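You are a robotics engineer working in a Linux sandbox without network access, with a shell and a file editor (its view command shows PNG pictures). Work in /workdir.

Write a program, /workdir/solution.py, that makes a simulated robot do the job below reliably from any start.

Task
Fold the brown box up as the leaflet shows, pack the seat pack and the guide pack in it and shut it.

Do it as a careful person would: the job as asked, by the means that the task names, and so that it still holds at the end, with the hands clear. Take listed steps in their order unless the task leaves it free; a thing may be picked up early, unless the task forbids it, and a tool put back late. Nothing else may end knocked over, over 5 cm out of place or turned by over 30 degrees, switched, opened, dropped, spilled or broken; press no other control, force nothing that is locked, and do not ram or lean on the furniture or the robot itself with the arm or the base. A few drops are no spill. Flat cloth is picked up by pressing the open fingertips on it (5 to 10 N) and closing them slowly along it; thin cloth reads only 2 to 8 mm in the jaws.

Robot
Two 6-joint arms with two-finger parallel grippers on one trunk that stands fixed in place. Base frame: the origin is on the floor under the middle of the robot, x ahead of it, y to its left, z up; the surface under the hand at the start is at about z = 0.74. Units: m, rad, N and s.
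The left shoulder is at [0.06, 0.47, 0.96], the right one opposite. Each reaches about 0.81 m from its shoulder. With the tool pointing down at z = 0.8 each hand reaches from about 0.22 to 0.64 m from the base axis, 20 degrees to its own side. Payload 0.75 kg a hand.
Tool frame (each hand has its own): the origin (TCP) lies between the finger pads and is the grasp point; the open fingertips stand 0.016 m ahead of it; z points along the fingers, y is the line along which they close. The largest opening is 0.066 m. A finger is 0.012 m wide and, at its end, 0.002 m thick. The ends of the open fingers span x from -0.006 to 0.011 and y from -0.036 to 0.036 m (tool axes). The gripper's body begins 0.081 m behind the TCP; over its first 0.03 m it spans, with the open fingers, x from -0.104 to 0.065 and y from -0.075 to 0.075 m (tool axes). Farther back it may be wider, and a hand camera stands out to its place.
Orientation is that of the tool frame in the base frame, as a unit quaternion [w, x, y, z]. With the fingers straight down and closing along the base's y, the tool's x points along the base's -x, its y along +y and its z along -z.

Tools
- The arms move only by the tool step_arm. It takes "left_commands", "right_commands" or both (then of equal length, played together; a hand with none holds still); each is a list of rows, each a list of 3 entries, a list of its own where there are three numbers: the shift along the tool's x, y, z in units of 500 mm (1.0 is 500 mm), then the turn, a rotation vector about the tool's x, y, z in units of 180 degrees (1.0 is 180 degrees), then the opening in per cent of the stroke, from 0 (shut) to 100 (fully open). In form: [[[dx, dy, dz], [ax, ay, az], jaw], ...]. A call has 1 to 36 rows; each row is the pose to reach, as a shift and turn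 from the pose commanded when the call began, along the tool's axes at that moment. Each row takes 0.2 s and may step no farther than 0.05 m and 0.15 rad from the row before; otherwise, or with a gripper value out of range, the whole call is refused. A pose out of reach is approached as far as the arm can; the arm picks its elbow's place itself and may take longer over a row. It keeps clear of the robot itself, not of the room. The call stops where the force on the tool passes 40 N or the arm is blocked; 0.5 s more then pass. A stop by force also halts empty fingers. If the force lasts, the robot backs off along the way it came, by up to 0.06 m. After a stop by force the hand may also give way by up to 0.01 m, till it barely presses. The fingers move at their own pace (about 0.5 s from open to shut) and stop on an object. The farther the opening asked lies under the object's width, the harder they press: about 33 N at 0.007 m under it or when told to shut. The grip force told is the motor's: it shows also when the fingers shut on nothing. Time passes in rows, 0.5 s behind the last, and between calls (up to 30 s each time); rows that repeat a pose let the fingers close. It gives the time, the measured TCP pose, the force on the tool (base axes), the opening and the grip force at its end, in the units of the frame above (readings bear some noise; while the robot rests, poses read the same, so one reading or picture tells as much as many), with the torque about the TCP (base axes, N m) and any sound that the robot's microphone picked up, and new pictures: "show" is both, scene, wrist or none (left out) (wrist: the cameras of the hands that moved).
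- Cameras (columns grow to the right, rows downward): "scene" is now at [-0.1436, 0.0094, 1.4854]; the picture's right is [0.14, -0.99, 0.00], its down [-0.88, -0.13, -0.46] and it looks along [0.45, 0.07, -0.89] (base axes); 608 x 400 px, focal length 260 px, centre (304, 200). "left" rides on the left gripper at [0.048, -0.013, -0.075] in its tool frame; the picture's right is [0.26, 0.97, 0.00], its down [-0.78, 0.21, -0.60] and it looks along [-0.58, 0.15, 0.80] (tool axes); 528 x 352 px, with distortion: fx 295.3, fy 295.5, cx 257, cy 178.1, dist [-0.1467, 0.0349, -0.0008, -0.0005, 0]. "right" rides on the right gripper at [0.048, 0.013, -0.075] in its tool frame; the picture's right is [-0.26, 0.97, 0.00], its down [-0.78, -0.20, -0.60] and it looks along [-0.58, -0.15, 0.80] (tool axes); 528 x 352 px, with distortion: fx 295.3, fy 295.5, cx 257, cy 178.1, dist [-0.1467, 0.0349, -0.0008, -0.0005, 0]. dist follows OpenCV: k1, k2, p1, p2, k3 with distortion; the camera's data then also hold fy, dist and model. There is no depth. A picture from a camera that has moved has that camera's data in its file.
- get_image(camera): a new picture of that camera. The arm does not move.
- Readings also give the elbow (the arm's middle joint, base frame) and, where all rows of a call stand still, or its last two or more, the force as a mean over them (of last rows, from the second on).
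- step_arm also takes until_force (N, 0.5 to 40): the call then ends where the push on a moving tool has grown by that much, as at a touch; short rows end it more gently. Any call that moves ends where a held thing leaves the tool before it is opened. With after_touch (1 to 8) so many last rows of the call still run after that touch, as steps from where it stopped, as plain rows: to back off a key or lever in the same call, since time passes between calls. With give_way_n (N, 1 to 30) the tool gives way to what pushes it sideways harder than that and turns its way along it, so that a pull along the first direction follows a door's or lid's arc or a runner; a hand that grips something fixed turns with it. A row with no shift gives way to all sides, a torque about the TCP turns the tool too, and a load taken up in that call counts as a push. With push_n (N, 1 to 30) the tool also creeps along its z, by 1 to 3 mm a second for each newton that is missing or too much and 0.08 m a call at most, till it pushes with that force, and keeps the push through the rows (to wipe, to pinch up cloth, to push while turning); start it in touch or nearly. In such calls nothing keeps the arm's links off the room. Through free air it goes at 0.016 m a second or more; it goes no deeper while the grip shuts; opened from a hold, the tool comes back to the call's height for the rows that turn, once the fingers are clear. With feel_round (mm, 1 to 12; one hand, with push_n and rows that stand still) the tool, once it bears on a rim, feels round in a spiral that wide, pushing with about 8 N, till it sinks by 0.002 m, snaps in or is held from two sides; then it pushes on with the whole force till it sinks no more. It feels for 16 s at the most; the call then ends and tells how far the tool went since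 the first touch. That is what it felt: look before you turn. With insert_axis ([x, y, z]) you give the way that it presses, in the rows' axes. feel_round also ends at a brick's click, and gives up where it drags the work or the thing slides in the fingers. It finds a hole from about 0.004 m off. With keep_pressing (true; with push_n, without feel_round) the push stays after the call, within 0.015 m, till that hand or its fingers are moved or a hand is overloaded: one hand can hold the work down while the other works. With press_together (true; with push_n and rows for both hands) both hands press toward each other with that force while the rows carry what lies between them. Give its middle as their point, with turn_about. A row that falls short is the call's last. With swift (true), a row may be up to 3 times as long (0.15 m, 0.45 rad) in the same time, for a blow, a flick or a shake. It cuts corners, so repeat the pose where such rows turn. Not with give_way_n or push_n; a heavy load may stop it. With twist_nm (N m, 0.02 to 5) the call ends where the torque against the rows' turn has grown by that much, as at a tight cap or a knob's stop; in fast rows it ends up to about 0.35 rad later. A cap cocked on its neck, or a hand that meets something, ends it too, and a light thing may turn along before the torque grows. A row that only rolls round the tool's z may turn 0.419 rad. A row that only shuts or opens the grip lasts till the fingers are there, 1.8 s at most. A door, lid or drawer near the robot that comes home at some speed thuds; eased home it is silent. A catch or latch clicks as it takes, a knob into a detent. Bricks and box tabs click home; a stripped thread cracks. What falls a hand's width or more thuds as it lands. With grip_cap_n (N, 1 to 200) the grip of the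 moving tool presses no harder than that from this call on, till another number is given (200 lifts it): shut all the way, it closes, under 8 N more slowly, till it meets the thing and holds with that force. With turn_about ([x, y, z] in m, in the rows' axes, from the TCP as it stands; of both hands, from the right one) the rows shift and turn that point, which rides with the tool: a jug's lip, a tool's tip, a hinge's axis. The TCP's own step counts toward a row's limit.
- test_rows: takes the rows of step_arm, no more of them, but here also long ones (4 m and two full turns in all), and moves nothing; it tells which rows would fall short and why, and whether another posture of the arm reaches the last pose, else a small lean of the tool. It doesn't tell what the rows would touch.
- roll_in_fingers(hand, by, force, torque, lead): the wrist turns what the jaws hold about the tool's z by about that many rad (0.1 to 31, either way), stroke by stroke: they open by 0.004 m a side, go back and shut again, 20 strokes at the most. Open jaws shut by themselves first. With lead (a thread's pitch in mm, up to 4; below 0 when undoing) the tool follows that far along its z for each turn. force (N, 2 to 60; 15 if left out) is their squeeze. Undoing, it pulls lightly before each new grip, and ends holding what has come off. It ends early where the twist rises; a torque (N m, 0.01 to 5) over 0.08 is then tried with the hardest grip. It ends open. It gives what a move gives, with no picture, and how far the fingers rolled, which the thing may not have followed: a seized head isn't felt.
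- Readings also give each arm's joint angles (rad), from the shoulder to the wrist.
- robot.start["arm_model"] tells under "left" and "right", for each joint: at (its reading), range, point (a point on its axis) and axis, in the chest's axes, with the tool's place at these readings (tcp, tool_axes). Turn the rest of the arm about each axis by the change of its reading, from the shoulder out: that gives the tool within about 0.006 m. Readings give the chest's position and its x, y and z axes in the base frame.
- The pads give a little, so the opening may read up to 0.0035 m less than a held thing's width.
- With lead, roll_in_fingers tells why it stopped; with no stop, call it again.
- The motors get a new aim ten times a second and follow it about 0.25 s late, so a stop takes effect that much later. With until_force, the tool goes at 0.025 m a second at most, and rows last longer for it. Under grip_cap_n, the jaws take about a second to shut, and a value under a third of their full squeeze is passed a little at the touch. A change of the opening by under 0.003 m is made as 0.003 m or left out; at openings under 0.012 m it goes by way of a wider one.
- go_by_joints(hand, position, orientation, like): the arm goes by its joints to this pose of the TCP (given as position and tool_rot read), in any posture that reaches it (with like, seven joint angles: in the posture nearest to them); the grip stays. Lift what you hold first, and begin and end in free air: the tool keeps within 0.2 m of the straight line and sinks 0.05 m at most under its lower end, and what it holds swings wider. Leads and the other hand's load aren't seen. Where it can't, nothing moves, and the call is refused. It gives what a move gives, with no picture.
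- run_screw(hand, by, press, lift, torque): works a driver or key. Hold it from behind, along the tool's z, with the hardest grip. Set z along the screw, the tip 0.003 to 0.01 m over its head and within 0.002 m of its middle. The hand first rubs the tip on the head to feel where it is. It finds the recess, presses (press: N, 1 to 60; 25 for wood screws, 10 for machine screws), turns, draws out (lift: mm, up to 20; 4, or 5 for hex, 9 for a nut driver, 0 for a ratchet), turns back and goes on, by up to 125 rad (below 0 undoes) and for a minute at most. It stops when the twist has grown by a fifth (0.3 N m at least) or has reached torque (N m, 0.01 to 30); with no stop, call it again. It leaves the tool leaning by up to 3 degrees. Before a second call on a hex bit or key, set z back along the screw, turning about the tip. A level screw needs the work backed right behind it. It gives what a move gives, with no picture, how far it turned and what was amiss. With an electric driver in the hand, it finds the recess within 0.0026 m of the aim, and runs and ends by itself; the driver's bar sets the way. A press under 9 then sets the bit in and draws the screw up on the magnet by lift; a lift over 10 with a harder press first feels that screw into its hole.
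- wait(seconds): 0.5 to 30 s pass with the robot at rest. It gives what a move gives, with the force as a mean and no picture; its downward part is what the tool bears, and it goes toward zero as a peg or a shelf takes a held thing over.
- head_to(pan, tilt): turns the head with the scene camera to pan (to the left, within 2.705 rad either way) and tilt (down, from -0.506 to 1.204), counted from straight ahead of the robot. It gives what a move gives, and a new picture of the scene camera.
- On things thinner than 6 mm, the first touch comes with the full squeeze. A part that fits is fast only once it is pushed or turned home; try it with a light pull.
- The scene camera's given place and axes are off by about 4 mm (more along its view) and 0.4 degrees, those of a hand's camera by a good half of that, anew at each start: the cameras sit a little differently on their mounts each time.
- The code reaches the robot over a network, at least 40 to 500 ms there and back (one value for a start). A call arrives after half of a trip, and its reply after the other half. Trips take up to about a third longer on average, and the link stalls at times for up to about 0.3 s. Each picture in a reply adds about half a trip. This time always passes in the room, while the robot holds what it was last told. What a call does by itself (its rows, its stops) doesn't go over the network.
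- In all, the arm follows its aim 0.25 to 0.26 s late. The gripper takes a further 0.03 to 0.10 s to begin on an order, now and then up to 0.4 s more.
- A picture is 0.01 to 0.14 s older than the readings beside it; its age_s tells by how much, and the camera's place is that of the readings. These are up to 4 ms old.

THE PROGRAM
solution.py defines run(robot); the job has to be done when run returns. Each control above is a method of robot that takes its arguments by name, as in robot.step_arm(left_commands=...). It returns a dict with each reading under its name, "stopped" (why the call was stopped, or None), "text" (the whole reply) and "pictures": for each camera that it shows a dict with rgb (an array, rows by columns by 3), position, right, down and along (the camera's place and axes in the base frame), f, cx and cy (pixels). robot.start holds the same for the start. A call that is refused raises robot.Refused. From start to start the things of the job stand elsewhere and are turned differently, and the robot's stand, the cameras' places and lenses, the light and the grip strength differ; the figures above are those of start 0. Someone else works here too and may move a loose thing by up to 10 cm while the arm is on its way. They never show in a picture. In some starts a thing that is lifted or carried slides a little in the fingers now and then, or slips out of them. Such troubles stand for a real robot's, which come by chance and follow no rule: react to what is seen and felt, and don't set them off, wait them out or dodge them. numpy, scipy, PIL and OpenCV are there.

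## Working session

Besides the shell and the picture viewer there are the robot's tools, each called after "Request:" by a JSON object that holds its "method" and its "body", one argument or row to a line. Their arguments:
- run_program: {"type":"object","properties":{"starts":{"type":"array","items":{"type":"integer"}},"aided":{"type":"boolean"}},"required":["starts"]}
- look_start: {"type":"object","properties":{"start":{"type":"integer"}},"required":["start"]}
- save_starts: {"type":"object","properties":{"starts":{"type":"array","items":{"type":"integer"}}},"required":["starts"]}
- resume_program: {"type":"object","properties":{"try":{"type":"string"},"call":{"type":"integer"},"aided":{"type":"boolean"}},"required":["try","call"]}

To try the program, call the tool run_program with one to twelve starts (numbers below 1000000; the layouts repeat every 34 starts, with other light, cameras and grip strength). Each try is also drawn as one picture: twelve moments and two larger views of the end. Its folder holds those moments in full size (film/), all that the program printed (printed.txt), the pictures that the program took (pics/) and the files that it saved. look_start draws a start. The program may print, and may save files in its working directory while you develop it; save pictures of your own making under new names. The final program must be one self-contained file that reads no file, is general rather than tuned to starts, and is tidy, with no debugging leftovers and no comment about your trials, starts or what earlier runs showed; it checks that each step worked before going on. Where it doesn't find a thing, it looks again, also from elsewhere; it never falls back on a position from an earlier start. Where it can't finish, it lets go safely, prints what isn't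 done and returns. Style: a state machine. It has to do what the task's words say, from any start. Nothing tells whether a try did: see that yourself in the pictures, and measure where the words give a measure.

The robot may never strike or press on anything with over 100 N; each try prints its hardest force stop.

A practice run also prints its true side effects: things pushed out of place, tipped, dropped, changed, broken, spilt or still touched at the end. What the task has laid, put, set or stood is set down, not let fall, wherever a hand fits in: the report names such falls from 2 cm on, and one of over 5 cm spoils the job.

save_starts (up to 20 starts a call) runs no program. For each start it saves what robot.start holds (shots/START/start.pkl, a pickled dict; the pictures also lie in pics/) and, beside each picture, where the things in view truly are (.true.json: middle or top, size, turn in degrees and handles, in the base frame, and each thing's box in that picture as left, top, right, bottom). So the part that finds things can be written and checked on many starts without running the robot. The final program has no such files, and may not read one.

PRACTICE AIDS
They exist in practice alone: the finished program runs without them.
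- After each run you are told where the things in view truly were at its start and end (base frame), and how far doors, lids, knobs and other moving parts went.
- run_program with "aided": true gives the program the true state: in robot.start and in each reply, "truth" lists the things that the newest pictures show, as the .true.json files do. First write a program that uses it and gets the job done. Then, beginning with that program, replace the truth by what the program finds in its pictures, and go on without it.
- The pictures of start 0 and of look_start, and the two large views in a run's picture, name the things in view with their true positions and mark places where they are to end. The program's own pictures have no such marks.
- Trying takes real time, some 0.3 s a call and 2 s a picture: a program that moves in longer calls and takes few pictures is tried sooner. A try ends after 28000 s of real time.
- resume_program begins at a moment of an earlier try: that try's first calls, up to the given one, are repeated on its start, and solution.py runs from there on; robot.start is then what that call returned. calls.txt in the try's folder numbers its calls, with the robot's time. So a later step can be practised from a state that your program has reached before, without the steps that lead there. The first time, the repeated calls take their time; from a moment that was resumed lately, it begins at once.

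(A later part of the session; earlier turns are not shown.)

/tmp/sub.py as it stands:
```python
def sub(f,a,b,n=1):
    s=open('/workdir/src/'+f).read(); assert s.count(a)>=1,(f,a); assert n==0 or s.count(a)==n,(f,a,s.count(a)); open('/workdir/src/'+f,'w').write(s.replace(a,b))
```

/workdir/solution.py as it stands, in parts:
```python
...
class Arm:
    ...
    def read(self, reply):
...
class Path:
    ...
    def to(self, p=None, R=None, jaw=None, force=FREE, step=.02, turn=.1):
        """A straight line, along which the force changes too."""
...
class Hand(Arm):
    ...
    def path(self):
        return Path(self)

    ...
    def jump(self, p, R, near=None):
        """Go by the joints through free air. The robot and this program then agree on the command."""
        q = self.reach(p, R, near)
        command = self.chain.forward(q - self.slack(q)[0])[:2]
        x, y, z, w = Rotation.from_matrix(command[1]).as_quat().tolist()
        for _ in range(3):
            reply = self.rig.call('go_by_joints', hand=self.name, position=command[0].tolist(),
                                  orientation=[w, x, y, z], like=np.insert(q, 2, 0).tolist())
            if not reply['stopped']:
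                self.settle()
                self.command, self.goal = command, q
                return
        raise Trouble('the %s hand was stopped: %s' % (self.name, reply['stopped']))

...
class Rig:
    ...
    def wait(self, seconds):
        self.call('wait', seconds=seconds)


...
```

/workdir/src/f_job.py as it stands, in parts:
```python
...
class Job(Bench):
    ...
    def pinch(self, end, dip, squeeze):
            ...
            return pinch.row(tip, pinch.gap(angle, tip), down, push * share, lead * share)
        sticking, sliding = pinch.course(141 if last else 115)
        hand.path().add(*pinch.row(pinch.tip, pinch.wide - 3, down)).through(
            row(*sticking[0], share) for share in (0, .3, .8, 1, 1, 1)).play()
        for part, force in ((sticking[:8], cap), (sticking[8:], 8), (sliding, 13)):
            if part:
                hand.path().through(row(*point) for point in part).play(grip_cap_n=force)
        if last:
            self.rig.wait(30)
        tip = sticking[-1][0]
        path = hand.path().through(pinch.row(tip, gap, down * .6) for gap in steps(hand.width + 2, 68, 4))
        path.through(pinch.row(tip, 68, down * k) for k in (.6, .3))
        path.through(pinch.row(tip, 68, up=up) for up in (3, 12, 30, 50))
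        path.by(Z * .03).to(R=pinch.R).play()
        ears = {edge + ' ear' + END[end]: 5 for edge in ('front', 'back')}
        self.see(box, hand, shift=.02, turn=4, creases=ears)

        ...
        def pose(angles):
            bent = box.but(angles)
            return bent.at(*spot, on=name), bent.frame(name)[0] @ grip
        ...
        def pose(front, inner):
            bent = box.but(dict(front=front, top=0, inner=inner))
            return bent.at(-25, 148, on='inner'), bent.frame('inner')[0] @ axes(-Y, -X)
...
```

```bash
cd /workdir && python3 - <<'E'
exec(open('/workdir/dev/sub.py').read())
sub('f_job.py',"""        self.rig.wait(30)
        self.rig.wait(30)
        hand.path().to(*hand.pose()).by""","""        for _ in range(3):
            self.rig.wait(30)
        hand.path().to(*hand.pose()).by""")
E
awk 'length>120' src/*.py; python3 dev/build.py final; python3 -m pyflakes solution.py 2>&1 | head; wc -l solution.py; sed -n 1,420p solution.py
```

```text
built
python3.13: No module named pyflakes
1746 solution.py
"""Fold the brown box as the leaflet shows, pack the seat pack and the guide pack in it and shut it.

Poses in the base frame are in metres. Places on the box are in millimetres, in its own axes as
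it lies flat: u across, v from the lid toward the front wall, w up. Angles are in degrees.
"""
import collections
import contextlib
import copy
import itertools
import re

import cv2
import numpy as np
from scipy.spatial.transform import Rotation

LEFT, RIGHT = HANDS = ('left', 'right')
SCENE = 'scene'
X, Y, Z = np.eye(3)
FREE = np.zeros(3)
TABLE = 0.74
CARD = 0.003
CENTROID = -60                                             # v of the flat blank's middle
END = {1: '+', -1: '-'}


class Trouble(Exception):
    """A step did not go as it should."""


# ---------------------------------------------------------------- geometry

def sind(angle):
    return np.sin(np.radians(angle))


def cosd(angle):
    return np.cos(np.radians(angle))


def polar(angle):
    return np.array([cosd(angle), sind(angle)])


def wrap(angle, half_turn=np.pi):
    return (angle + half_turn) % (2 * half_turn) - half_turn


def norm(vector):
    return float(np.linalg.norm(vector))


def unit(vector):
    return np.array(vector, float) / norm(vector)


def turned(rotvec):
    return cv2.Rodrigues(np.array(rotvec, float))[0]


def rotvec(R):
    return Rotation.from_matrix(R).as_rotvec()


def spin(axis, angle):
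    return turned(np.array(axis) * np.radians(angle))


def axes(z, x):
    """The frame whose z lies along z and whose x lies nearest to x."""
    z = unit(z)
    x = unit(np.array(x, float) - z * np.dot(x, z))
    return np.column_stack([x, np.cross(z, x), z])


def orthonormal(columns):
    u, _, vt = np.linalg.svd(np.array(columns, float).T)
    return u @ vt


def leaning(azimuth, tilt):
    """Fingers down but for a tilt toward the azimuth, closing across it; the camera looks that way."""
    return spin(Z, azimuth) @ spin(Y, -tilt) @ axes(-Z, -X)


def cuboid(xs, ys, zs):
    return np.array([(x, y, z) for x in xs for y in ys for z in zs], float)


def steps(first, last, size):
    """Even steps of at most this size, without the first value."""
    count = int(np.max(np.abs(np.subtract(last, first)) / size)) + 1
    return np.linspace(first, last, count + 1)[1:]


# ---------------------------------------------------------------- the things

def panel(parent, pivot, axis, outline, thick=CARD):
    """A flat convex piece that turns about a crease in its parent."""
    ring = np.c_[outline, np.zeros(len(outline))] * 1e-3
    return dict(parent=parent, pivot=np.array([*pivot, 0]) * 1e-3, axis=np.array([*axis, 0.]),
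                corners=np.r_[ring + Z * thick / 2, ring - Z * thick / 2])


def both_sides(half):
    return half + [(-u, v) for u, v in half[::-1]]


def blank_panels():
    """The cut of the blank. Names end in + or - for the side of u."""
    cut = {
        'base': panel(None, (0, 0), (1, 0), both_sides([(81.5, -71.6), (81.5, 71.6)])),
        'front': panel('base', (0, 71.6), (1, 0), both_sides([(82.5, 71.6), (82.5, 114.6)])),
        'top': panel('front', (0, 114.6), (1, 0), both_sides([(78.9, 114.6), (78.5, 121.4)])),
        'inner': panel('top', (0, 121.4), (1, 0), both_sides([(78.5, 121.4), (76.1, 162.5)])),
        'back': panel('base', (0, -71.6), (-1, 0), both_sides([(81.1, -114.5), (81.1, -71.6)])),
        'lid': panel('back', (0, -114.5), (-1, 0), both_sides([(77.5, -247.6), (77, -114.5)])),
        'flap': panel('lid', (0, -247.6), (-1, 0), both_sides([(60.3, -282.1), (72.2, -247.6)])),
    }
    for s, end in END.items():
        def own(outline):
            return [(s * u, v) for u, v in outline]
        cut['side' + end] = panel('base', (s * 81.5, 0), (0, -s), own(
            [(81.5, -68.2), (124.5, -68.2), (124.5, 68.2), (81.5, 68.2)]))
        cut['front ear' + end] = panel('side' + end, (0, 68.2), (1, 0), own(
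            [(84.7, 68.2), (122.5, 68.2), (122.5, 103.1), (112.7, 123.1), (84.7, 123.1)]))
        cut['back ear' + end] = panel('side' + end, (0, -68.2), (-1, 0), own(
            [(84.7, -119.3), (112.3, -119.3), (122.5, -99.3), (122.5, -68.2), (84.7, -68.2)]))
        cut['wing' + end] = panel('lid', (s * 77, 0), (0, -s), own(
            [(77, -241), (111.6, -227.4), (111.6, -160.1), (104.3, -145.5), (97.1, -134.6),
             (88.8, -125.7), (77, -121.5)]))
    return cut


class Thing:
    """The place of a thing and the angles of its creases. Its shapes are the angles that it may
    have taken since it was last seen. Its tint weighs a pixel's warmth and greenness so that the
    thing stands out from the table."""

    def __init__(self, name, panels, tint):
        self.name, self.panels, self.tint = name, panels, tint
        self.size = np.ptp(panels['base']['corners'], axis=0)
        self.creases = [name for name in panels if name != 'base']
        self.keys = ['x', 'y', 'z', 'yaw', 'pitch', 'roll'] + self.creases
        self.state = {**dict.fromkeys(self.keys, 0.), 'x': .4, 'z': TABLE + self.size[2] / 2}
        self.shapes = [{}]

    def __getitem__(self, key):
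        return self.state[key]

    def but(self, changes):
        other = copy.copy(self)
        other.state = {**self.state, **changes}
        return other

    def placed(self, x, y, yaw):
        return self.but(dict(x=x, y=y, yaw=yaw))

    def resting(self, level=TABLE, pitch=0, roll=0):
        """The shape in which the thing, tilted so, reaches down to this level."""
        shape = dict(pitch=pitch, roll=roll)
        return {**shape, 'z': level + np.abs(self.but(shape).R[2]) @ self.size / 2}

    @property
    def R(self):
        return spin(Z, self['yaw']) @ spin(Y, self['pitch']) @ spin(X, self['roll'])

    @property
    def middle(self):
        return np.array([self['x'], self['y'], self['z']])

    def frame(self, name):
        piece = self.panels[name]
        if piece['parent'] is None:
            return self.R, self.middle
        R, origin = self.frame(piece['parent'])
        bend = spin(piece['axis'], self[name])
        return R @ bend, origin + R @ (piece['pivot'] - bend @ piece['pivot'])

    def at(self, u, v, w=0, on='base'):
        R, origin = self.frame(on)
        return origin + R @ np.array([u, v, w]) * 1e-3

    def local(self, point):
        return (point - self.middle) @ self.R * 1e3

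    def solids(self):
        frames = {name: self.frame(name) for name in self.panels}
        return {name: self.panels[name]['corners'] @ R.T + origin for name, (R, origin) in frames.items()}

    def corners(self):
        return np.vstack(list(self.solids().values()))

    def carried(self, pose, other):
        """Where a pose goes if it keeps its place on this thing as that moves to the other's place."""
        turn = other.R @ self.R.T
        return other.middle + turn @ (pose[0] - self.middle), turn @ pose[1]

    def follow(self, before, after):
        """Move along the table as a hand did that went from one pose to another."""
        turn = np.degrees(rotvec(after[1] @ before[1].T)[2])
        x, y, _ = after[0] + spin(Z, turn) @ (self.middle - before[0])
        self.state = self.placed(x, y, self['yaw'] + turn).state

    def carries(self, crease, name):
        return name is not None and (name == crease or self.carries(crease, self.panels[name]['parent']))


def pack(name, length, width, height, tint):
    outline = both_sides([(length / 2, -width / 2), (length / 2, width / 2)])
    return Thing(name, {'base': panel(None, (0, 0), (1, 0), outline, height * 1e-3)}, tint)


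# ---------------------------------------------------------------- the arms

JOINTS = [0, 1, 3, 4, 5, 6]                                # readings that belong to real joints
STIFFNESS = np.array([135., 215., 220., 30., 68., 20.])    # of the joints, N m per rad
STICKING = np.array([1, .2, .5, 1, 1, 1])                  # share of their friction met while pressing
SAG = .68                                                  # share of their mean lag that is due to weight
TIP = np.array([0.003, 0, 0.0172])                         # middle of the fingertips in the tool frame
FINGER = [(0, (-6, 5), (0, 2)), (-48, (-21, 14), (3, 23)), (-70, (-31, 24), (5, 27)), (-97, (-25, 15), (6, 27))]


def wrench(force):
    return np.r_[force, np.zeros(6 - len(force))]


def opening(gap):
    """Per cent of the stroke that leaves this many millimetres between the fingertips."""
    return float(np.clip((gap - 2) / .66, 0, 100))


class Chain:
    """Forward and inverse kinematics of one arm."""

    def __init__(self, start, hand):
        model = start['arm_model'][hand]
        chest, A = np.array(start['chest position']), np.array(start['chest axes']).T
        self.zero, self.limits = np.array(model['at'])[JOINTS], np.array(model['range'])[JOINTS]
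        self.points = np.array(model['point'])[JOINTS] @ A.T + chest
        self.axes = np.array([unit(axis) for axis in np.array(model['axis'])[JOINTS] @ A.T])
        self.tcp, self.tool = A @ model['tcp'] + chest, orthonormal(np.array(model['tool_axes']) @ A.T)
        p, R, points, axis = self.forward(np.zeros(6))
        up = axis[0] * np.sign(axis[0][2])
        self.mount = axes(up, np.cross(axis[1], up))
        self.signs = np.sign([axis[0] @ up, 1, axis[2] @ axis[1], axis[3] @ up, axis[4] @ axis[1], axis[5] @ up])
        self.shoulder, self.hand, self.rest = points[1], R.T @ (p - points[4]), self.mount.T @ R
        elbow = self.mount.T @ (points[2] - points[1])
        self.upper, self.fore = norm(elbow), norm(points[4] - points[2])
        self.bend = np.arctan2(elbow[0], elbow[2])

    def forward(self, q):
        """The TCP's pose, and a point on each joint's axis and that axis."""
        R, t, points, axis = np.eye(3), np.zeros(3), [], []
        for point, direction, angle in zip(self.points, self.axes, q - self.zero):
            points.append(R @ point + t)
            axis.append(R @ direction)
            turn = turned(axis[-1] * angle)
            R, t = turn @ R, turn @ (t - points[-1]) + points[-1]
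        return R @ self.tcp + t, R @ self.tool, np.array(points), np.array(axis)

    def jacobian(self, q, offset=FREE):
        p, R, points, axis = self.forward(q)
        return np.vstack([np.cross(axis, p + R @ offset - points).T, axis.T])

    def inverse(self, p, R, near=None):
        """Joint angles for a pose of the TCP, and by how much they miss it."""
        wrist = self.mount.T @ (p - R @ self.hand - self.shoulder)
        a, b = self.upper, self.fore
        d = min(norm(wrist), a + b)
        pan, slope = np.arctan2(wrist[1], wrist[0]), np.arctan2(np.hypot(*wrist[:2]), wrist[2])
        upper = slope - np.arccos(np.clip((a * a + d * d - b * b) / (2 * a * d), -1, 1))
        fore = slope + np.arccos(np.clip((b * b + d * d - a * a) / (2 * b * d), -1, 1))
        M = turned(-Y * fore) @ turned(-Z * pan) @ self.mount.T @ R @ self.rest.T
        twist, roll = np.arctan2(M[1, 2], M[0, 2]), np.arctan2(M[2, 1], -M[2, 0])
        arm, pitch = (pan, upper - self.bend, fore - upper + self.bend), np.arccos(np.clip(M[2, 2], -1, 1))
        options = [wrap(np.array([*arm, twist + flip, pitch * sign, roll + flip])) * self.signs
                   for flip, sign in ((0, 1), (np.pi, -1))]
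        if near is None:
            q = min(options, key=lambda c: abs(c[3]) + 9 * (abs(c[5]) > 3))
        else:
            q = min(options, key=lambda c: np.abs(wrap(c - near)).sum())
        beyond = np.maximum(np.maximum(self.limits[:, 0] - q, q - self.limits[:, 1]), 0).sum()
        return q, norm(wrist) - d + .2 * beyond


class Arm:
    """One arm: its readings, its last command, and how both differ from where its fingertips are."""

    def __init__(self, start, name):
        self.name, self.chain = name, Chain(start, name)
        self.offset = np.zeros(6)                                   # true joint angles less their readings
        self.low = np.radians([-.25, 0, -.2, -.3, -.3, -.4])        # how far the joints rest from their aims
        self.high = np.radians([.25, .5, .8, .3, .35, .4])
        self.read(start)
        self.jaw = 100.
        self.settle()

    def read(self, reply):
        w, x, y, z = reply[self.name + '_tool_rot']
        place, turn = np.array(reply[self.name + '_position']), Rotation.from_quat([x, y, z, w]).as_matrix()
        self.width, self.load = reply[self.name + '_width'] * 1e3, np.array(reply[self.name + '_contact_force'])
        q = np.array(reply[self.name + '_joint angles'])[JOINTS]
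        p, R = self.chain.forward(q)[:2]
        weight = np.repeat([1e4, 7e2], 3)
        error = np.r_[place - p, rotvec(turn @ R.T)]
        A = np.vstack([self.chain.jacobian(q) * weight[:, None], np.eye(6) * 1e3])
        self.q = q + np.linalg.lstsq(A, np.r_[weight * error, np.zeros(6)], rcond=None)[0]

    def settle(self):
        """After a stop the robot commands the measured pose, raised by the arm's sag."""
        self.command = self.chain.forward(self.q - SAG * self.slack(self.q)[0])[:2]
        self.goal, self.drag, self.force = self.q, np.zeros(6), np.zeros(6)

    def pose(self, q=None):
        """Where the fingertips truly are."""
        p, R = self.chain.forward((self.q if q is None else q) + self.offset)[:2]
        return p + R @ TIP, R

    def aim(self):
        return self.pose(self.goal)

    def solve(self, p, R, near=None):
        q, miss = self.chain.inverse(p - R @ TIP, R, None if near is None else near + self.offset)
        return q - self.offset, miss

    def reach(self, p, R, near=None):
        q, miss = self.solve(p, R, near)
        if miss > 1e-3:
            raise Trouble('the %s hand cannot reach %s' % (self.name, p.round(3)))
        return q

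    def reach_of(self, p, R):
        """How far the wrist is from the shoulder."""
        return norm(p - R @ (TIP + self.chain.hand) - self.chain.shoulder)

    def margin(self, poses):
        """How far (rad) a path keeps from the joints' limits and from a stretched wrist."""
        q, worst = None, 1.
        for p, R in poses:
            last, (q, miss) = q, self.solve(p, R, q)
            room = np.minimum(q - self.chain.limits[:, 0], self.chain.limits[:, 1] - q).min()
            jump = 0 if last is None else np.abs(q - last).max()
            worst = min(worst, room - 20 * miss, abs(q[4]) - .15, 2 - jump)
        return worst

    def slack(self, q):
        """Middle and half width of the lag that sag and friction leave in each joint."""
        chain, high = self.chain, self.high.copy()
        high[1] += .077 * (chain.upper * np.sin(q[1] + chain.bend) + chain.fore * np.sin(q[1] + q[2]))
        return (self.low + high) / 2, (high - self.low) / 2

    def commands(self, rows):
        """The TCP commands that bring the fingertips through these rows with their forces."""
        q, out = self.goal if self.force.any() else self.q, []
        for p, R, jaw, force in rows:
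            last, q = q, self.reach(p, R, q)
            if force[2] < -7:
                self.drag = np.clip((q - last) / np.radians(.3), -1, 1) * STICKING
            else:
                self.drag = np.clip(self.drag + (q - last) / np.radians(.12), -1, 1)
            middle, half = self.slack(q)
            spring = self.chain.jacobian(q + self.offset, TIP).T @ wrench(force) / STIFFNESS
            out.append((*self.chain.forward(q - middle + self.drag * half + spring)[:2], jaw))
        self.goal, self.force = q, wrench(rows[-1][3])
        return out

    def learn(self, before):
        """After a move through free air, note how far each joint that moved has lagged."""
        middle, half = self.slack(self.q)
        lag = self.q - self.chain.inverse(*self.command, self.q)[0] - middle + self.drag * half
        moved = (self.goal - before) * self.drag > np.radians(.6)
        for j in np.flatnonzero(moved & (np.abs(self.drag) == 1)):
            if j not in (3, 5) or abs(self.q[4]) > .5:
                (self.low if self.drag[j] > 0 else self.high)[j] += .3 * np.clip(lag[j], -.005, .005)

    def solids(self):
        """The hand's parts as convex solids in the base frame."""
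        half, camera = self.width / 2, 13 if self.name == RIGHT else -13
        parts = [np.vstack([cuboid(xs, [s * (half + y) for y in ys], [z]) for z, xs, ys in FINGER[i:i + 2]])
                 for s in (1, -1) for i in range(3)]
        parts += [cuboid((-34, 24), (-75, 75), (-130, -97)), cuboid((-109, -30), (-24, 24), (-158, -106)),
                  cuboid((-35, 25), (-27, 27), (-235, -130)), cuboid((24, 60), (camera - 11, camera + 11), (-102, -82))]
        p, R = self.pose()
        return [part @ R.T * 1e-3 + p for part in parts]

    def links(self):
        points, block = self.chain.forward(self.q + self.offset)[2], cuboid(*[(-.035, .035)] * 3)
        return [np.r_[block + points[i], block + points[j]] for i, j in ((1, 2), (2, 4))]


# ---------------------------------------------------------------- seeing

NEAR = 0.02                                                # nothing nearer to a camera is drawn
SUPPORT = .55                                              # least share of an outline that has to be seen
CELL = 0.004                                               # of the plan view of the table
PLAN = np.stack(np.broadcast_arrays(np.arange(0, .95, CELL)[:, None], np.arange(-.9, .7, CELL), TABLE), -1)
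TEAL = np.array([.94, 1.04, 1.01])
WORKSPACE = cuboid((.28, .6), (-.6, .33), [TABLE])
AREA = (np.abs(PLAN - [.47, -.085, TABLE]) < [.25, .515, 1]).all(2)   # in which a thing's middle is sought
PLATE = cuboid((0, .187), (-.6, .6), (.775, .833))          # on which the arms stand


def sample(image, pixels):
    flat = np.asarray(pixels, np.float32).reshape(len(pixels), -1, 2)
    return cv2.remap(image, flat[..., 0], flat[..., 1], cv2.INTER_LINEAR).reshape(pixels.shape[:-1])


class View:
    """One picture, freed of its distortion, and the place of the camera that took it."""

    def __init__(self, camera, picture, arm=None, balance=None):
        self.camera, self.arm, self.f = camera, arm, picture['f']
        self.given = np.array(picture['position'], float), orthonormal([picture[k] for k in ('right', 'down', 'along')])
        self.origin, self.R = self.given
        rgb = np.asarray(picture['rgb'])
        rim = 24 if 'dist' in picture else 0
        self.shape = rgb.shape[0] + 2 * rim, rgb.shape[1] + 2 * rim
        self.centre = np.array([picture['cx'], picture['cy']]) + rim
        lens = np.array([[self.f, 0, picture['cx']], [0, picture.get('fy', self.f), picture['cy']], [0, 0, 1]])
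        ideal = np.array([[self.f, 0, self.centre[0]], [0, self.f, self.centre[1]], [0, 0, 1]])
```

Request:
{"method": "run_program", "body": {
  "starts": [200,201,202,203,204,205,206,207,208,209,210,211],
  "aided": false
}}

```text
start 200: the program ran to its end; ended at 970 s after 453 calls; force stops 1, the hardest at 40 N; side effects: none; picture: runs/089_start200/film.png
truly, at the start (base frame, m): brown box middle [0.351, -0.226, 0.741], turned -179.0 degrees; seat pack middle [0.313, 0.166, 0.752], turned -140.0 degrees; brown box inside top [0.351, -0.228, 0.743], turned -179.0 degrees; guide pack middle [0.402, 0.108, 0.75], turned 178.0 degrees; brown box back wall middle [0.353, -0.32, 0.741], turned to -0.0 degrees (shut 90.0, open 0.0); brown box left side middle [0.454, -0.224, 0.741], turned to 0.0 degrees (shut 90.0, open 0.0); brown box inner wall middle [0.348, -0.084, 0.741], turned to 0.0 degrees (shut 90.0, open 0.0); brown box left back ear middle [0.455, -0.317, 0.741], turned to 0.0 degrees (shut 90.0, open 0.0); brown box wall top middle [0.348, -0.108, 0.741], turned to -0.0 degrees (shut 90.0, open 0.0); brown box right side middle [0.247, -0.229, 0.741], turned to 0.0 degrees (shut 90.0, open 0.0); brown box right back ear middle [0.25, -0.321, 0.741], turned to 0.0 degrees (shut 90.0, open 0.0); brown box front wall middle [0.349, -0.133, 0.741], turned to -0.0 degrees (shut 90.0, open 0.0); brown box lid middle [0.354, -0.408, 0.741], turned to 0.0 degrees (shut 90.0, open 0.0); brown box left lid wing middle [0.448, -0.408, 0.741], turned to 0.0 degrees (shut 90.0, open 0.0); brown box left front ear middle [0.451, -0.129, 0.741], turned to -0.0 degrees (shut 90.0, open 0.0); brown box right lid wing middle [0.261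, -0.412, 0.741], turned to 0.0 degrees (shut 90.0, open 0.0)
truly, at the end (base frame, m): brown box middle [0.362, 0.022, 0.744], turned 180.0 degrees; seat pack middle [0.331, 0.281, 0.752], turned -90.0 degrees; brown box inside top [0.362, 0.02, 0.746], turned 180.0 degrees; guide pack middle [0.41, 0.25, 0.75], turned -90.0 degrees; brown box lid flap middle [0.361, -0.229, 0.764], turned to 78.4 degrees (shut 90.0, open 0.0); brown box right lid wing middle [0.283, -0.161, 0.762], turned to 85.4 degrees (shut 90.0, open 0.0); brown box lid middle [0.361, -0.159, 0.746], turned to -3.7 degrees (shut 90.0, open 0.0); brown box left lid wing middle [0.441, -0.162, 0.762], turned to 82.0 degrees (shut 90.0, open 0.0); brown box back wall middle [0.361, -0.071, 0.743], turned to 6.8 degrees (shut 90.0, open 0.0); brown box right back ear middle [0.304, -0.048, 0.763], turned to 86.7 degrees (shut 90.0, open 0.0); brown box right side middle [0.28, 0.021, 0.766], turned to 89.6 degrees (shut 90.0, open 0.0); brown box wall top middle [0.362, 0.089, 0.79], turned to 91.8 degrees (shut 90.0, open 0.0); leaflet middle [0.461, 0.057, 0.805], turned -98.0 degrees; brown box right front ear middle [0.307, 0.09, 0.768], turned to 89.5 degrees (shut 90.0, open 0.0); brown box front wall middle [0.362, 0.093, 0.769], turned to 89.3 degrees (shut 90.0, open 0.0); brown box inner wall middle [0.362, 0.086, 0.768], turned to 87.2 degrees (shut 90.0, open 0.0)
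truly, parts that move: brown box back wall turns from 90 (shut) to 0 (open) degrees: -0 at the start, -1 to 58.7 on the way, 6.8 at the end; brown box left side turns from 90 (shut) to 0 (open) degrees: 0 at the start, 0 to 141.9 on the way, 89.6 at the end; brown box inner wall turns from 90 (shut) to 0 (open) degrees: 0 at the start, 0 to 122.9 on the way, 87.2 at the end; brown box left back ear turns from 90 (shut) to 0 (open) degrees: 0 at the start, -16.9 to 148 on the way, 87.2 at the end; brown box wall top turns from 90 (shut) to 0 (open) degrees: -0 at the start, -0.1 to 94.7 on the way, 91.8 at the end; brown box right side turns from 90 (shut) to 0 (open) degrees: 0 at the start, 0 to 143.6 on the way, 89.6 at the end; brown box right back ear turns from 90 (shut) to 0 (open) degrees: 0 at the start, -8.9 to 146.6 on the way, 86.7 at the end; brown box front wall turns from 90 (shut) to 0 (open) degrees: -0 at the start, -2.5 to 90.6 on the way, 89.3 at the end
pack: the brown box is not where it was
look: the brown box is not to be seen
look: the brown box is not to be seen
look: the brown box is not to be seen
look: the brown box is not to be seen
look: the brown box is not to be seen
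look: the brown box is not to be seen
Not done: packing the packs, shutting the lid.

start 201: the program ran to its end; ended at 1018 s after 380 calls; force stops 2, the hardest at 40 N; side effects: none; picture: runs/089_start201/film.png
truly, at the start (base frame, m): brown box middle [0.402, -0.123, 0.741], turned 176.0 degrees; seat pack middle [0.31, 0.24, 0.752], turned -22.0 degrees; brown box inside top [0.401, -0.124, 0.743], turned 176.0 degrees; guide pack middle [0.486, 0.213, 0.75], turned 150.0 degrees; brown box right side middle [0.299, -0.116, 0.741], turned to 0.0 degrees (shut 90.0, open 0.0); brown box right back ear middle [0.293, -0.208, 0.741], turned to 0.0 degrees (shut 90.0, open 0.0); brown box right front ear middle [0.305, -0.021, 0.741], turned to -0.0 degrees (shut 90.0, open 0.0); brown box back wall middle [0.395, -0.216, 0.741], turned to -0.0 degrees (shut 90.0, open 0.0); brown box front wall middle [0.408, -0.03, 0.741], turned to -0.0 degrees (shut 90.0, open 0.0); brown box wall top middle [0.409, -0.005, 0.741], turned to -0.0 degrees (shut 90.0, open 0.0); brown box inner wall middle [0.411, 0.02, 0.741], turned to 0.0 degrees (shut 90.0, open 0.0); brown box left side middle [0.504, -0.129, 0.741], turned to 0.0 degrees (shut 90.0, open 0.0); brown box right lid wing middle [0.297, -0.3, 0.741], turned to 0.0 degrees (shut 90.0, open 0.0); brown box lid middle [0.39, -0.304, 0.741], turned to 0.0 degrees (shut 90.0, open 0.0); brown box left back ear middle [0.498, -0.222, 0.741], turned to 0.0 degrees (shut 90.0, open 0.0); brown box left front ear middle [0.51, -0.034, 0.741], turned to -0.0 degrees (shut 90.0, open 0.0)
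truly, at the end (base frame, m): brown box inside top [0.375, 0.028, 0.743], turned -179.0 degrees; brown box wall top middle [0.373, 0.098, 0.784], turned to 91.3 degrees (shut 90.0, open 0.0); brown box front wall middle [0.373, 0.102, 0.763], turned to 89.3 degrees (shut 90.0, open 0.0); brown box back wall middle [0.376, -0.042, 0.763], turned to 89.9 degrees (shut 90.0, open 0.0); brown box inner wall middle [0.373, 0.094, 0.763], turned to 87.8 degrees (shut 90.0, open 0.0); brown box lid middle [0.375, 0.025, 0.781], turned to 92.9 degrees (shut 90.0, open 0.0); brown box right lid wing middle [0.297, 0.025, 0.765], turned to 87.5 degrees (shut 90.0, open 0.0); brown box right side middle [0.293, 0.028, 0.763], turned to 89.4 degrees (shut 90.0, open 0.0); leaflet middle [0.683, -0.168, 0.873], turned -104.0 degrees; brown box left side middle [0.457, 0.032, 0.763], turned to 89.4 degrees (shut 90.0, open 0.0)
truly, parts that move: brown box right side turns from 90 (shut) to 0 (open) degrees: 0 at the start, 0 to 142.8 on the way, 89.4 at the end; brown box right back ear turns from 90 (shut) to 0 (open) degrees: 0 at the start, -19.3 to 145.6 on the way, 89.5 at the end; brown box right front ear turns from 90 (shut) to 0 (open) degrees: -0 at the start, -19.4 to 146.5 on the way, 89.5 at the end; brown box back wall turns from 90 (shut) to 0 (open) degrees: -0 at the start, -0.9 to 90.6 on the way, 89.9 at the end; brown box front wall turns from 90 (shut) to 0 (open) degrees: -0 at the start, -5.7 to 90.8 on the way, 89.3 at the end; brown box wall top turns from 90 (shut) to 0 (open) degrees: -0 at the start, -0.1 to 95.1 on the way, 91.3 at the end; brown box inner wall turns from 90 (shut) to 0 (open) degrees: 0 at the start, 0 to 121.6 on the way, 87.8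 at the end; brown box left side turns from 90 (shut) to 0 (open) degrees: 0 at the start, 0 to 143.9 on the way, 89.4 at the end

start 202: the program ran to its end; ended at 1064 s after 411 calls; force stops 1, the hardest at 40 N; side effects: none; picture: runs/089_start202/film.png
truly, at the start (base frame, m): brown box middle [0.475, -0.171, 0.741], turned 165.0 degrees; seat pack middle [0.342, 0.245, 0.752], turned -62.0 degrees; brown box inside top [0.474, -0.173, 0.743], turned 165.0 degrees; guide pack middle [0.431, 0.158, 0.75], turned 98.0 degrees; brown box right side middle [0.375, -0.144, 0.741], turned to 0.0 degrees (shut 90.0, open 0.0); brown box right back ear middle [0.351, -0.233, 0.741], turned to 0.0 degrees (shut 90.0, open 0.0); brown box right front ear middle [0.401, -0.052, 0.741], turned to -0.0 degrees (shut 90.0, open 0.0); brown box back wall middle [0.45, -0.261, 0.741], turned to -0.0 degrees (shut 90.0, open 0.0); brown box right lid wing middle [0.336, -0.324, 0.741], turned to 0.0 degrees (shut 90.0, open 0.0); brown box inner wall middle [0.513, -0.034, 0.741], turned to 0.0 degrees (shut 90.0, open 0.0); brown box front wall middle [0.499, -0.081, 0.741], turned to -0.0 degrees (shut 90.0, open 0.0); brown box lid middle [0.427, -0.346, 0.741], turned to 0.0 degrees (shut 90.0, open 0.0); brown box wall top middle [0.506, -0.057, 0.741], turned to -0.0 degrees (shut 90.0, open 0.0); brown box left side middle [0.574, -0.199, 0.741], turned to 0.0 degrees (shut 90.0, open 0.0); brown box left back ear middle [0.549, -0.288, 0.741], turned to 0.0 degrees (shut 90.0, open 0.0); brown box left lid wing middle [0.516, -0.373, 0.741], turned to 0.0 degrees (shut 90.0, open 0.0)
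truly, at the end (base frame, m): brown box inside top [0.368, 0.03, 0.743], turned -179.0 degrees; brown box wall top middle [0.366, 0.1, 0.784], turned to 91.0 degrees (shut 90.0, open 0.0); brown box front wall middle [0.366, 0.104, 0.763], turned to 89.3 degrees (shut 90.0, open 0.0); brown box back wall middle [0.369, -0.04, 0.763], turned to 89.4 degrees (shut 90.0, open 0.0); brown box inner wall middle [0.366, 0.096, 0.763], turned to 88.1 degrees (shut 90.0, open 0.0); brown box lid middle [0.368, 0.026, 0.781], turned to 93.4 degrees (shut 90.0, open 0.0); brown box right lid wing middle [0.29, 0.027, 0.765], turned to 87.5 degrees (shut 90.0, open 0.0); brown box right side middle [0.286, 0.03, 0.763], turned to 89.5 degrees (shut 90.0, open 0.0); brown box left side middle [0.449, 0.033, 0.763], turned to 89.5 degrees (shut 90.0, open 0.0)
truly, parts that move: brown box right side turns from 90 (shut) to 0 (open) degrees: 0 at the start, 0 to 143.2 on the way, 89.5 at the end; brown box right back ear turns from 90 (shut) to 0 (open) degrees: 0 at the start, -20.2 to 146.7 on the way, 89.5 at the end; brown box right front ear turns from 90 (shut) to 0 (open) degrees: -0 at the start, -20.3 to 145.6 on the way, 89.5 at the end; brown box back wall turns from 90 (shut) to 0 (open) degrees: -0 at the start, -1 to 90.6 on the way, 89.4 at the end; brown box right lid wing turns from 90 (shut) to 0 (open) degrees: 0 at the start, 0 to 143.5 on the way, 87.5 at the end; brown box inner wall turns from 90 (shut) to 0 (open) degrees: 0 at the start, 0 to 122.1 on the way, 88.1 at the end; brown box front wall turns from 90 (shut) to 0 (open) degrees: -0 at the start, -1.2 to 90.6 on the way, 89.3 at the end; brown box lid turns from 90 (shut) to 0 (open) degrees: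 0 at the start, -0.7 to 94.4 on the way, 93.4 at the end
clear_table: the left hand reads a width of 0.0 mm

start 203: the program ran to its end; ended at 1088 s after 403 calls; force stops 2, the hardest at 40 N; side effects: none; picture: runs/089_start203/film.png
truly, at the start (base frame, m): brown box middle [0.445, -0.096, 0.741], turned -157.0 degrees; seat pack middle [0.414, 0.231, 0.752], turned -55.0 degrees; brown box inside top [0.446, -0.097, 0.743], turned -157.0 degrees; guide pack middle [0.514, 0.193, 0.75], turned 177.0 degrees; brown box right front ear middle [0.313, -0.048, 0.741], turned to -0.0 degrees (shut 90.0, open 0.0); brown box right side middle [0.35, -0.136, 0.741], turned to 0.0 degrees (shut 90.0, open 0.0); brown box front wall middle [0.409, -0.01, 0.741], turned to -0.0 degrees (shut 90.0, open 0.0); brown box wall top middle [0.4, 0.013, 0.741], turned to -0.0 degrees (shut 90.0, open 0.0); brown box inner wall middle [0.39, 0.036, 0.741], turned to 0.0 degrees (shut 90.0, open 0.0); brown box right back ear middle [0.386, -0.221, 0.741], turned to 0.0 degrees (shut 90.0, open 0.0); brown box left front ear middle [0.503, 0.032, 0.741], turned to -0.0 degrees (shut 90.0, open 0.0); brown box back wall middle [0.481, -0.182, 0.741], turned to -0.0 degrees (shut 90.0, open 0.0); brown box left side middle [0.54, -0.056, 0.741], turned to 0.0 degrees (shut 90.0, open 0.0); brown box right lid wing middle [0.43, -0.301, 0.741], turned to 0.0 degrees (shut 90.0, open 0.0); brown box left back ear middle [0.576, -0.141, 0.741], turned to 0.0 degrees (shut 90.0, open 0.0); brown box lid middle [0.515, -0.263, 0.741], turned to 0.0 degrees (shut 90.0, open 0.0)
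truly, at the end (base frame, m): brown box inside top [0.37, 0.025, 0.743], turned -180.0 degrees; brown box wall top middle [0.369, 0.095, 0.785], turned to 90.2 degrees (shut 90.0, open 0.0); brown box front wall middle [0.369, 0.099, 0.763], turned to 89.3 degrees (shut 90.0, open 0.0); brown box back wall middle [0.37, -0.045, 0.763], turned to 90.2 degrees (shut 90.0, open 0.0); brown box inner wall middle [0.369, 0.092, 0.763], turned to 88.8 degrees (shut 90.0, open 0.0); brown box lid middle [0.37, 0.022, 0.781], turned to 92.5 degrees (shut 90.0, open 0.0); brown box right side middle [0.288, 0.027, 0.763], turned to 89.6 degrees (shut 90.0, open 0.0); brown box left side middle [0.451, 0.027, 0.763], turned to 89.6 degrees (shut 90.0, open 0.0); leaflet middle [0.73, -0.133, 0.873], turned -80.0 degrees
truly, parts that move: brown box right front ear turns from 90 (shut) to 0 (open) degrees: -0 at the start, -20 to 146.1 on the way, 89.5 at the end; brown box right side turns from 90 (shut) to 0 (open) degrees: 0 at the start, 0 to 143.1 on the way, 89.6 at the end; brown box front wall turns from 90 (shut) to 0 (open) degrees: -0 at the start, -3.5 to 90.7 on the way, 89.3 at the end; brown box wall top turns from 90 (shut) to 0 (open) degrees: -0 at the start, -0.1 to 94.3 on the way, 90.2 at the end; brown box inner wall turns from 90 (shut) to 0 (open) degrees: 0 at the start, 0 to 121.9 on the way, 88.8 at the end; brown box right back ear turns from 90 (shut) to 0 (open) degrees: 0 at the start, -20 to 147.3 on the way, 89.7 at the end; brown box left front ear turns from 90 (shut) to 0 (open) degrees: -0 at the start, -16.7 to 146.2 on the way, 89.5 at the end; brown box back wall turns from 90 (shut) to 0 (open) degrees: -0 at the start, -1 to 90.7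 on the way, 90.2 at the end

start 204: the program ran to its end; ended at 1105 s after 417 calls; force stops 1, the hardest at 40 N; side effects: none; picture: runs/089_start204/film.png
truly, at the start (base frame, m): brown box middle [0.401, -0.208, 0.741], turned 135.0 degrees; seat pack middle [0.349, 0.057, 0.752], turned -95.0 degrees; brown box inside top [0.4, -0.209, 0.743], turned 135.0 degrees; guide pack middle [0.487, 0.136, 0.75], turned -49.0 degrees; brown box back wall middle [0.335, -0.274, 0.741], turned to -0.0 degrees (shut 90.0, open 0.0); brown box right side middle [0.329, -0.135, 0.741], turned to 0.0 degrees (shut 90.0, open 0.0); brown box right back ear middle [0.263, -0.201, 0.741], turned to 0.0 degrees (shut 90.0, open 0.0); brown box front wall middle [0.467, -0.142, 0.741], turned to -0.0 degrees (shut 90.0, open 0.0); brown box left side middle [0.474, -0.281, 0.741], turned to 0.0 degrees (shut 90.0, open 0.0); brown box left back ear middle [0.409, -0.346, 0.741], turned to 0.0 degrees (shut 90.0, open 0.0); brown box lid middle [0.273, -0.336, 0.741], turned to 0.0 degrees (shut 90.0, open 0.0); brown box right lid wing middle [0.205, -0.272, 0.741], turned to 0.0 degrees (shut 90.0, open 0.0); brown box right front ear middle [0.396, -0.068, 0.741], turned to -0.0 degrees (shut 90.0, open 0.0); brown box wall top middle [0.485, -0.124, 0.741], turned to -0.0 degrees (shut 90.0, open 0.0); brown box inner wall middle [0.502, -0.107, 0.741], turned to 0.0 degrees (shut 90.0, open 0.0); brown box left lid wing middle [0.337, -0.404, 0.741], turned to 0.0 degrees (shut 90.0, open 0.0)
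truly, at the end (base frame, m): brown box inside top [0.367, 0.024, 0.743], turned 179.0 degrees; brown box wall top middle [0.368, 0.094, 0.784], turned to 91.0 degrees (shut 90.0, open 0.0); brown box front wall middle [0.368, 0.098, 0.763], turned to 89.3 degrees (shut 90.0, open 0.0); brown box back wall middle [0.367, -0.046, 0.763], turned to 90.4 degrees (shut 90.0, open 0.0); brown box inner wall middle [0.368, 0.091, 0.763], turned to 88.1 degrees (shut 90.0, open 0.0); brown box lid middle [0.367, 0.021, 0.781], turned to 92.4 degrees (shut 90.0, open 0.0); brown box right lid wing middle [0.29, 0.024, 0.765], turned to 87.5 degrees (shut 90.0, open 0.0); brown box right side middle [0.286, 0.027, 0.763], turned to 89.6 degrees (shut 90.0, open 0.0); brown box left side middle [0.449, 0.025, 0.763], turned to 89.6 degrees (shut 90.0, open 0.0); leaflet middle [0.712, -0.148, 0.873], turned -84.0 degrees
truly, parts that move: brown box back wall turns from 90 (shut) to 0 (open) degrees: -0 at the start, -1 to 90.7 on the way, 90.4 at the end; brown box right side turns from 90 (shut) to 0 (open) degrees: 0 at the start, 0 to 143.4 on the way, 89.6 at the end; brown box right back ear turns from 90 (shut) to 0 (open) degrees: 0 at the start, -21 to 146.2 on the way, 89.8 at the end; brown box front wall turns from 90 (shut) to 0 (open) degrees: -0 at the start, -5.2 to 91.2 on the way, 89.3 at the end; brown box left side turns from 90 (shut) to 0 (open) degrees: 0 at the start, 0 to 141 on the way, 89.6 at the end; brown box left back ear turns from 90 (shut) to 0 (open) degrees: 0 at the start, -13.9 to 146.1 on the way, 86.8 at the end; brown box lid turns from 90 (shut) to 0 (open) degrees: 0 at the start, -1.7 to 92.7 on the way, 92.4 at the end; brown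 box right lid wing turns from 90 (shut) to 0 (open) degrees: 0 at the start, 0 to 144.8 on the way, 87.5 at the end

start 205: the program ran to its end; ended at 1105 s after 402 calls; force stops 2, the hardest at 40 N; side effects: none; picture: runs/089_start205/film.png
truly, at the start (base frame, m): brown box middle [0.374, -0.203, 0.741], turned 160.0 degrees; seat pack middle [0.329, 0.154, 0.752], turned 145.0 degrees; brown box inside top [0.374, -0.205, 0.743], turned 160.0 degrees; guide pack middle [0.454, 0.147, 0.75], turned 72.0 degrees; brown box left side middle [0.472, -0.238, 0.741], turned to 0.0 degrees (shut 90.0, open 0.0); brown box left back ear middle [0.44, -0.325, 0.741], turned to 0.0 degrees (shut 90.0, open 0.0); brown box back wall middle [0.343, -0.291, 0.741], turned to -0.0 degrees (shut 90.0, open 0.0); brown box front wall middle [0.406, -0.115, 0.741], turned to -0.0 degrees (shut 90.0, open 0.0); brown box left front ear middle [0.503, -0.148, 0.741], turned to -0.0 degrees (shut 90.0, open 0.0); brown box wall top middle [0.414, -0.092, 0.741], turned to -0.0 degrees (shut 90.0, open 0.0); brown box left lid wing middle [0.401, -0.408, 0.741], turned to 0.0 degrees (shut 90.0, open 0.0); brown box right side middle [0.277, -0.169, 0.741], turned to 0.0 degrees (shut 90.0, open 0.0); brown box lid middle [0.314, -0.374, 0.741], turned to 0.0 degrees (shut 90.0, open 0.0); brown box right front ear middle [0.309, -0.079, 0.741], turned to -0.0 degrees (shut 90.0, open 0.0); brown box right back ear middle [0.246, -0.256, 0.741], turned to 0.0 degrees (shut 90.0, open 0.0); brown box inner wall middle [0.422, -0.069, 0.741], turned to 0.0 degrees (shut 90.0, open 0.0)
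truly, at the end (base frame, m): brown box inside top [0.373, 0.028, 0.743], turned 180.0 degrees; brown box wall top middle [0.373, 0.098, 0.784], turned to 90.7 degrees (shut 90.0, open 0.0); brown box front wall middle [0.373, 0.102, 0.763], turned to 89.3 degrees (shut 90.0, open 0.0); brown box back wall middle [0.373, -0.042, 0.763], turned to 90.3 degrees (shut 90.0, open 0.0); brown box inner wall middle [0.373, 0.095, 0.763], turned to 88.3 degrees (shut 90.0, open 0.0); brown box lid middle [0.373, 0.025, 0.781], turned to 92.4 degrees (shut 90.0, open 0.0); brown box right side middle [0.291, 0.03, 0.763], turned to 89.5 degrees (shut 90.0, open 0.0); brown box right lid wing middle [0.295, 0.027, 0.765], turned to 87.5 degrees (shut 90.0, open 0.0); brown box left side middle [0.454, 0.03, 0.763], turned to 89.4 degrees (shut 90.0, open 0.0); leaflet middle [0.69, -0.135, 0.873], turned -105.0 degrees
truly, parts that move: brown box left side turns from 90 (shut) to 0 (open) degrees: 0 at the start, 0 to 143.9 on the way, 89.4 at the end; brown box left back ear turns from 90 (shut) to 0 (open) degrees: 0 at the start, -22.4 to 146.4 on the way, 89.7 at the end; brown box back wall turns from 90 (shut) to 0 (open) degrees: -0 at the start, -1 to 90.6 on the way, 90.3 at the end; brown box front wall turns from 90 (shut) to 0 (open) degrees: -0 at the start, -4.6 to 90.6 on the way, 89.3 at the end; brown box left front ear turns from 90 (shut) to 0 (open) degrees: -0 at the start, -22.5 to 145.2 on the way, 89.5 at the end; brown box wall top turns from 90 (shut) to 0 (open) degrees: -0 at the start, -0.1 to 94.9 on the way, 90.7 at the end; brown box left lid wing turns from 90 (shut) to 0 (open) degrees: 0 at the start, -0.5 to 144.6 on the way, 87.5 at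 the end; brown box right side turns from 90 (shut) to 0 (open) degrees: 0 at the start, 0 to 144.1 on the way, 89.5 at the end

start 206: the program ran to its end; ended at 1207 s after 437 calls; force stops 2, the hardest at 40 N; side effects: none; picture: runs/089_start206/film.png
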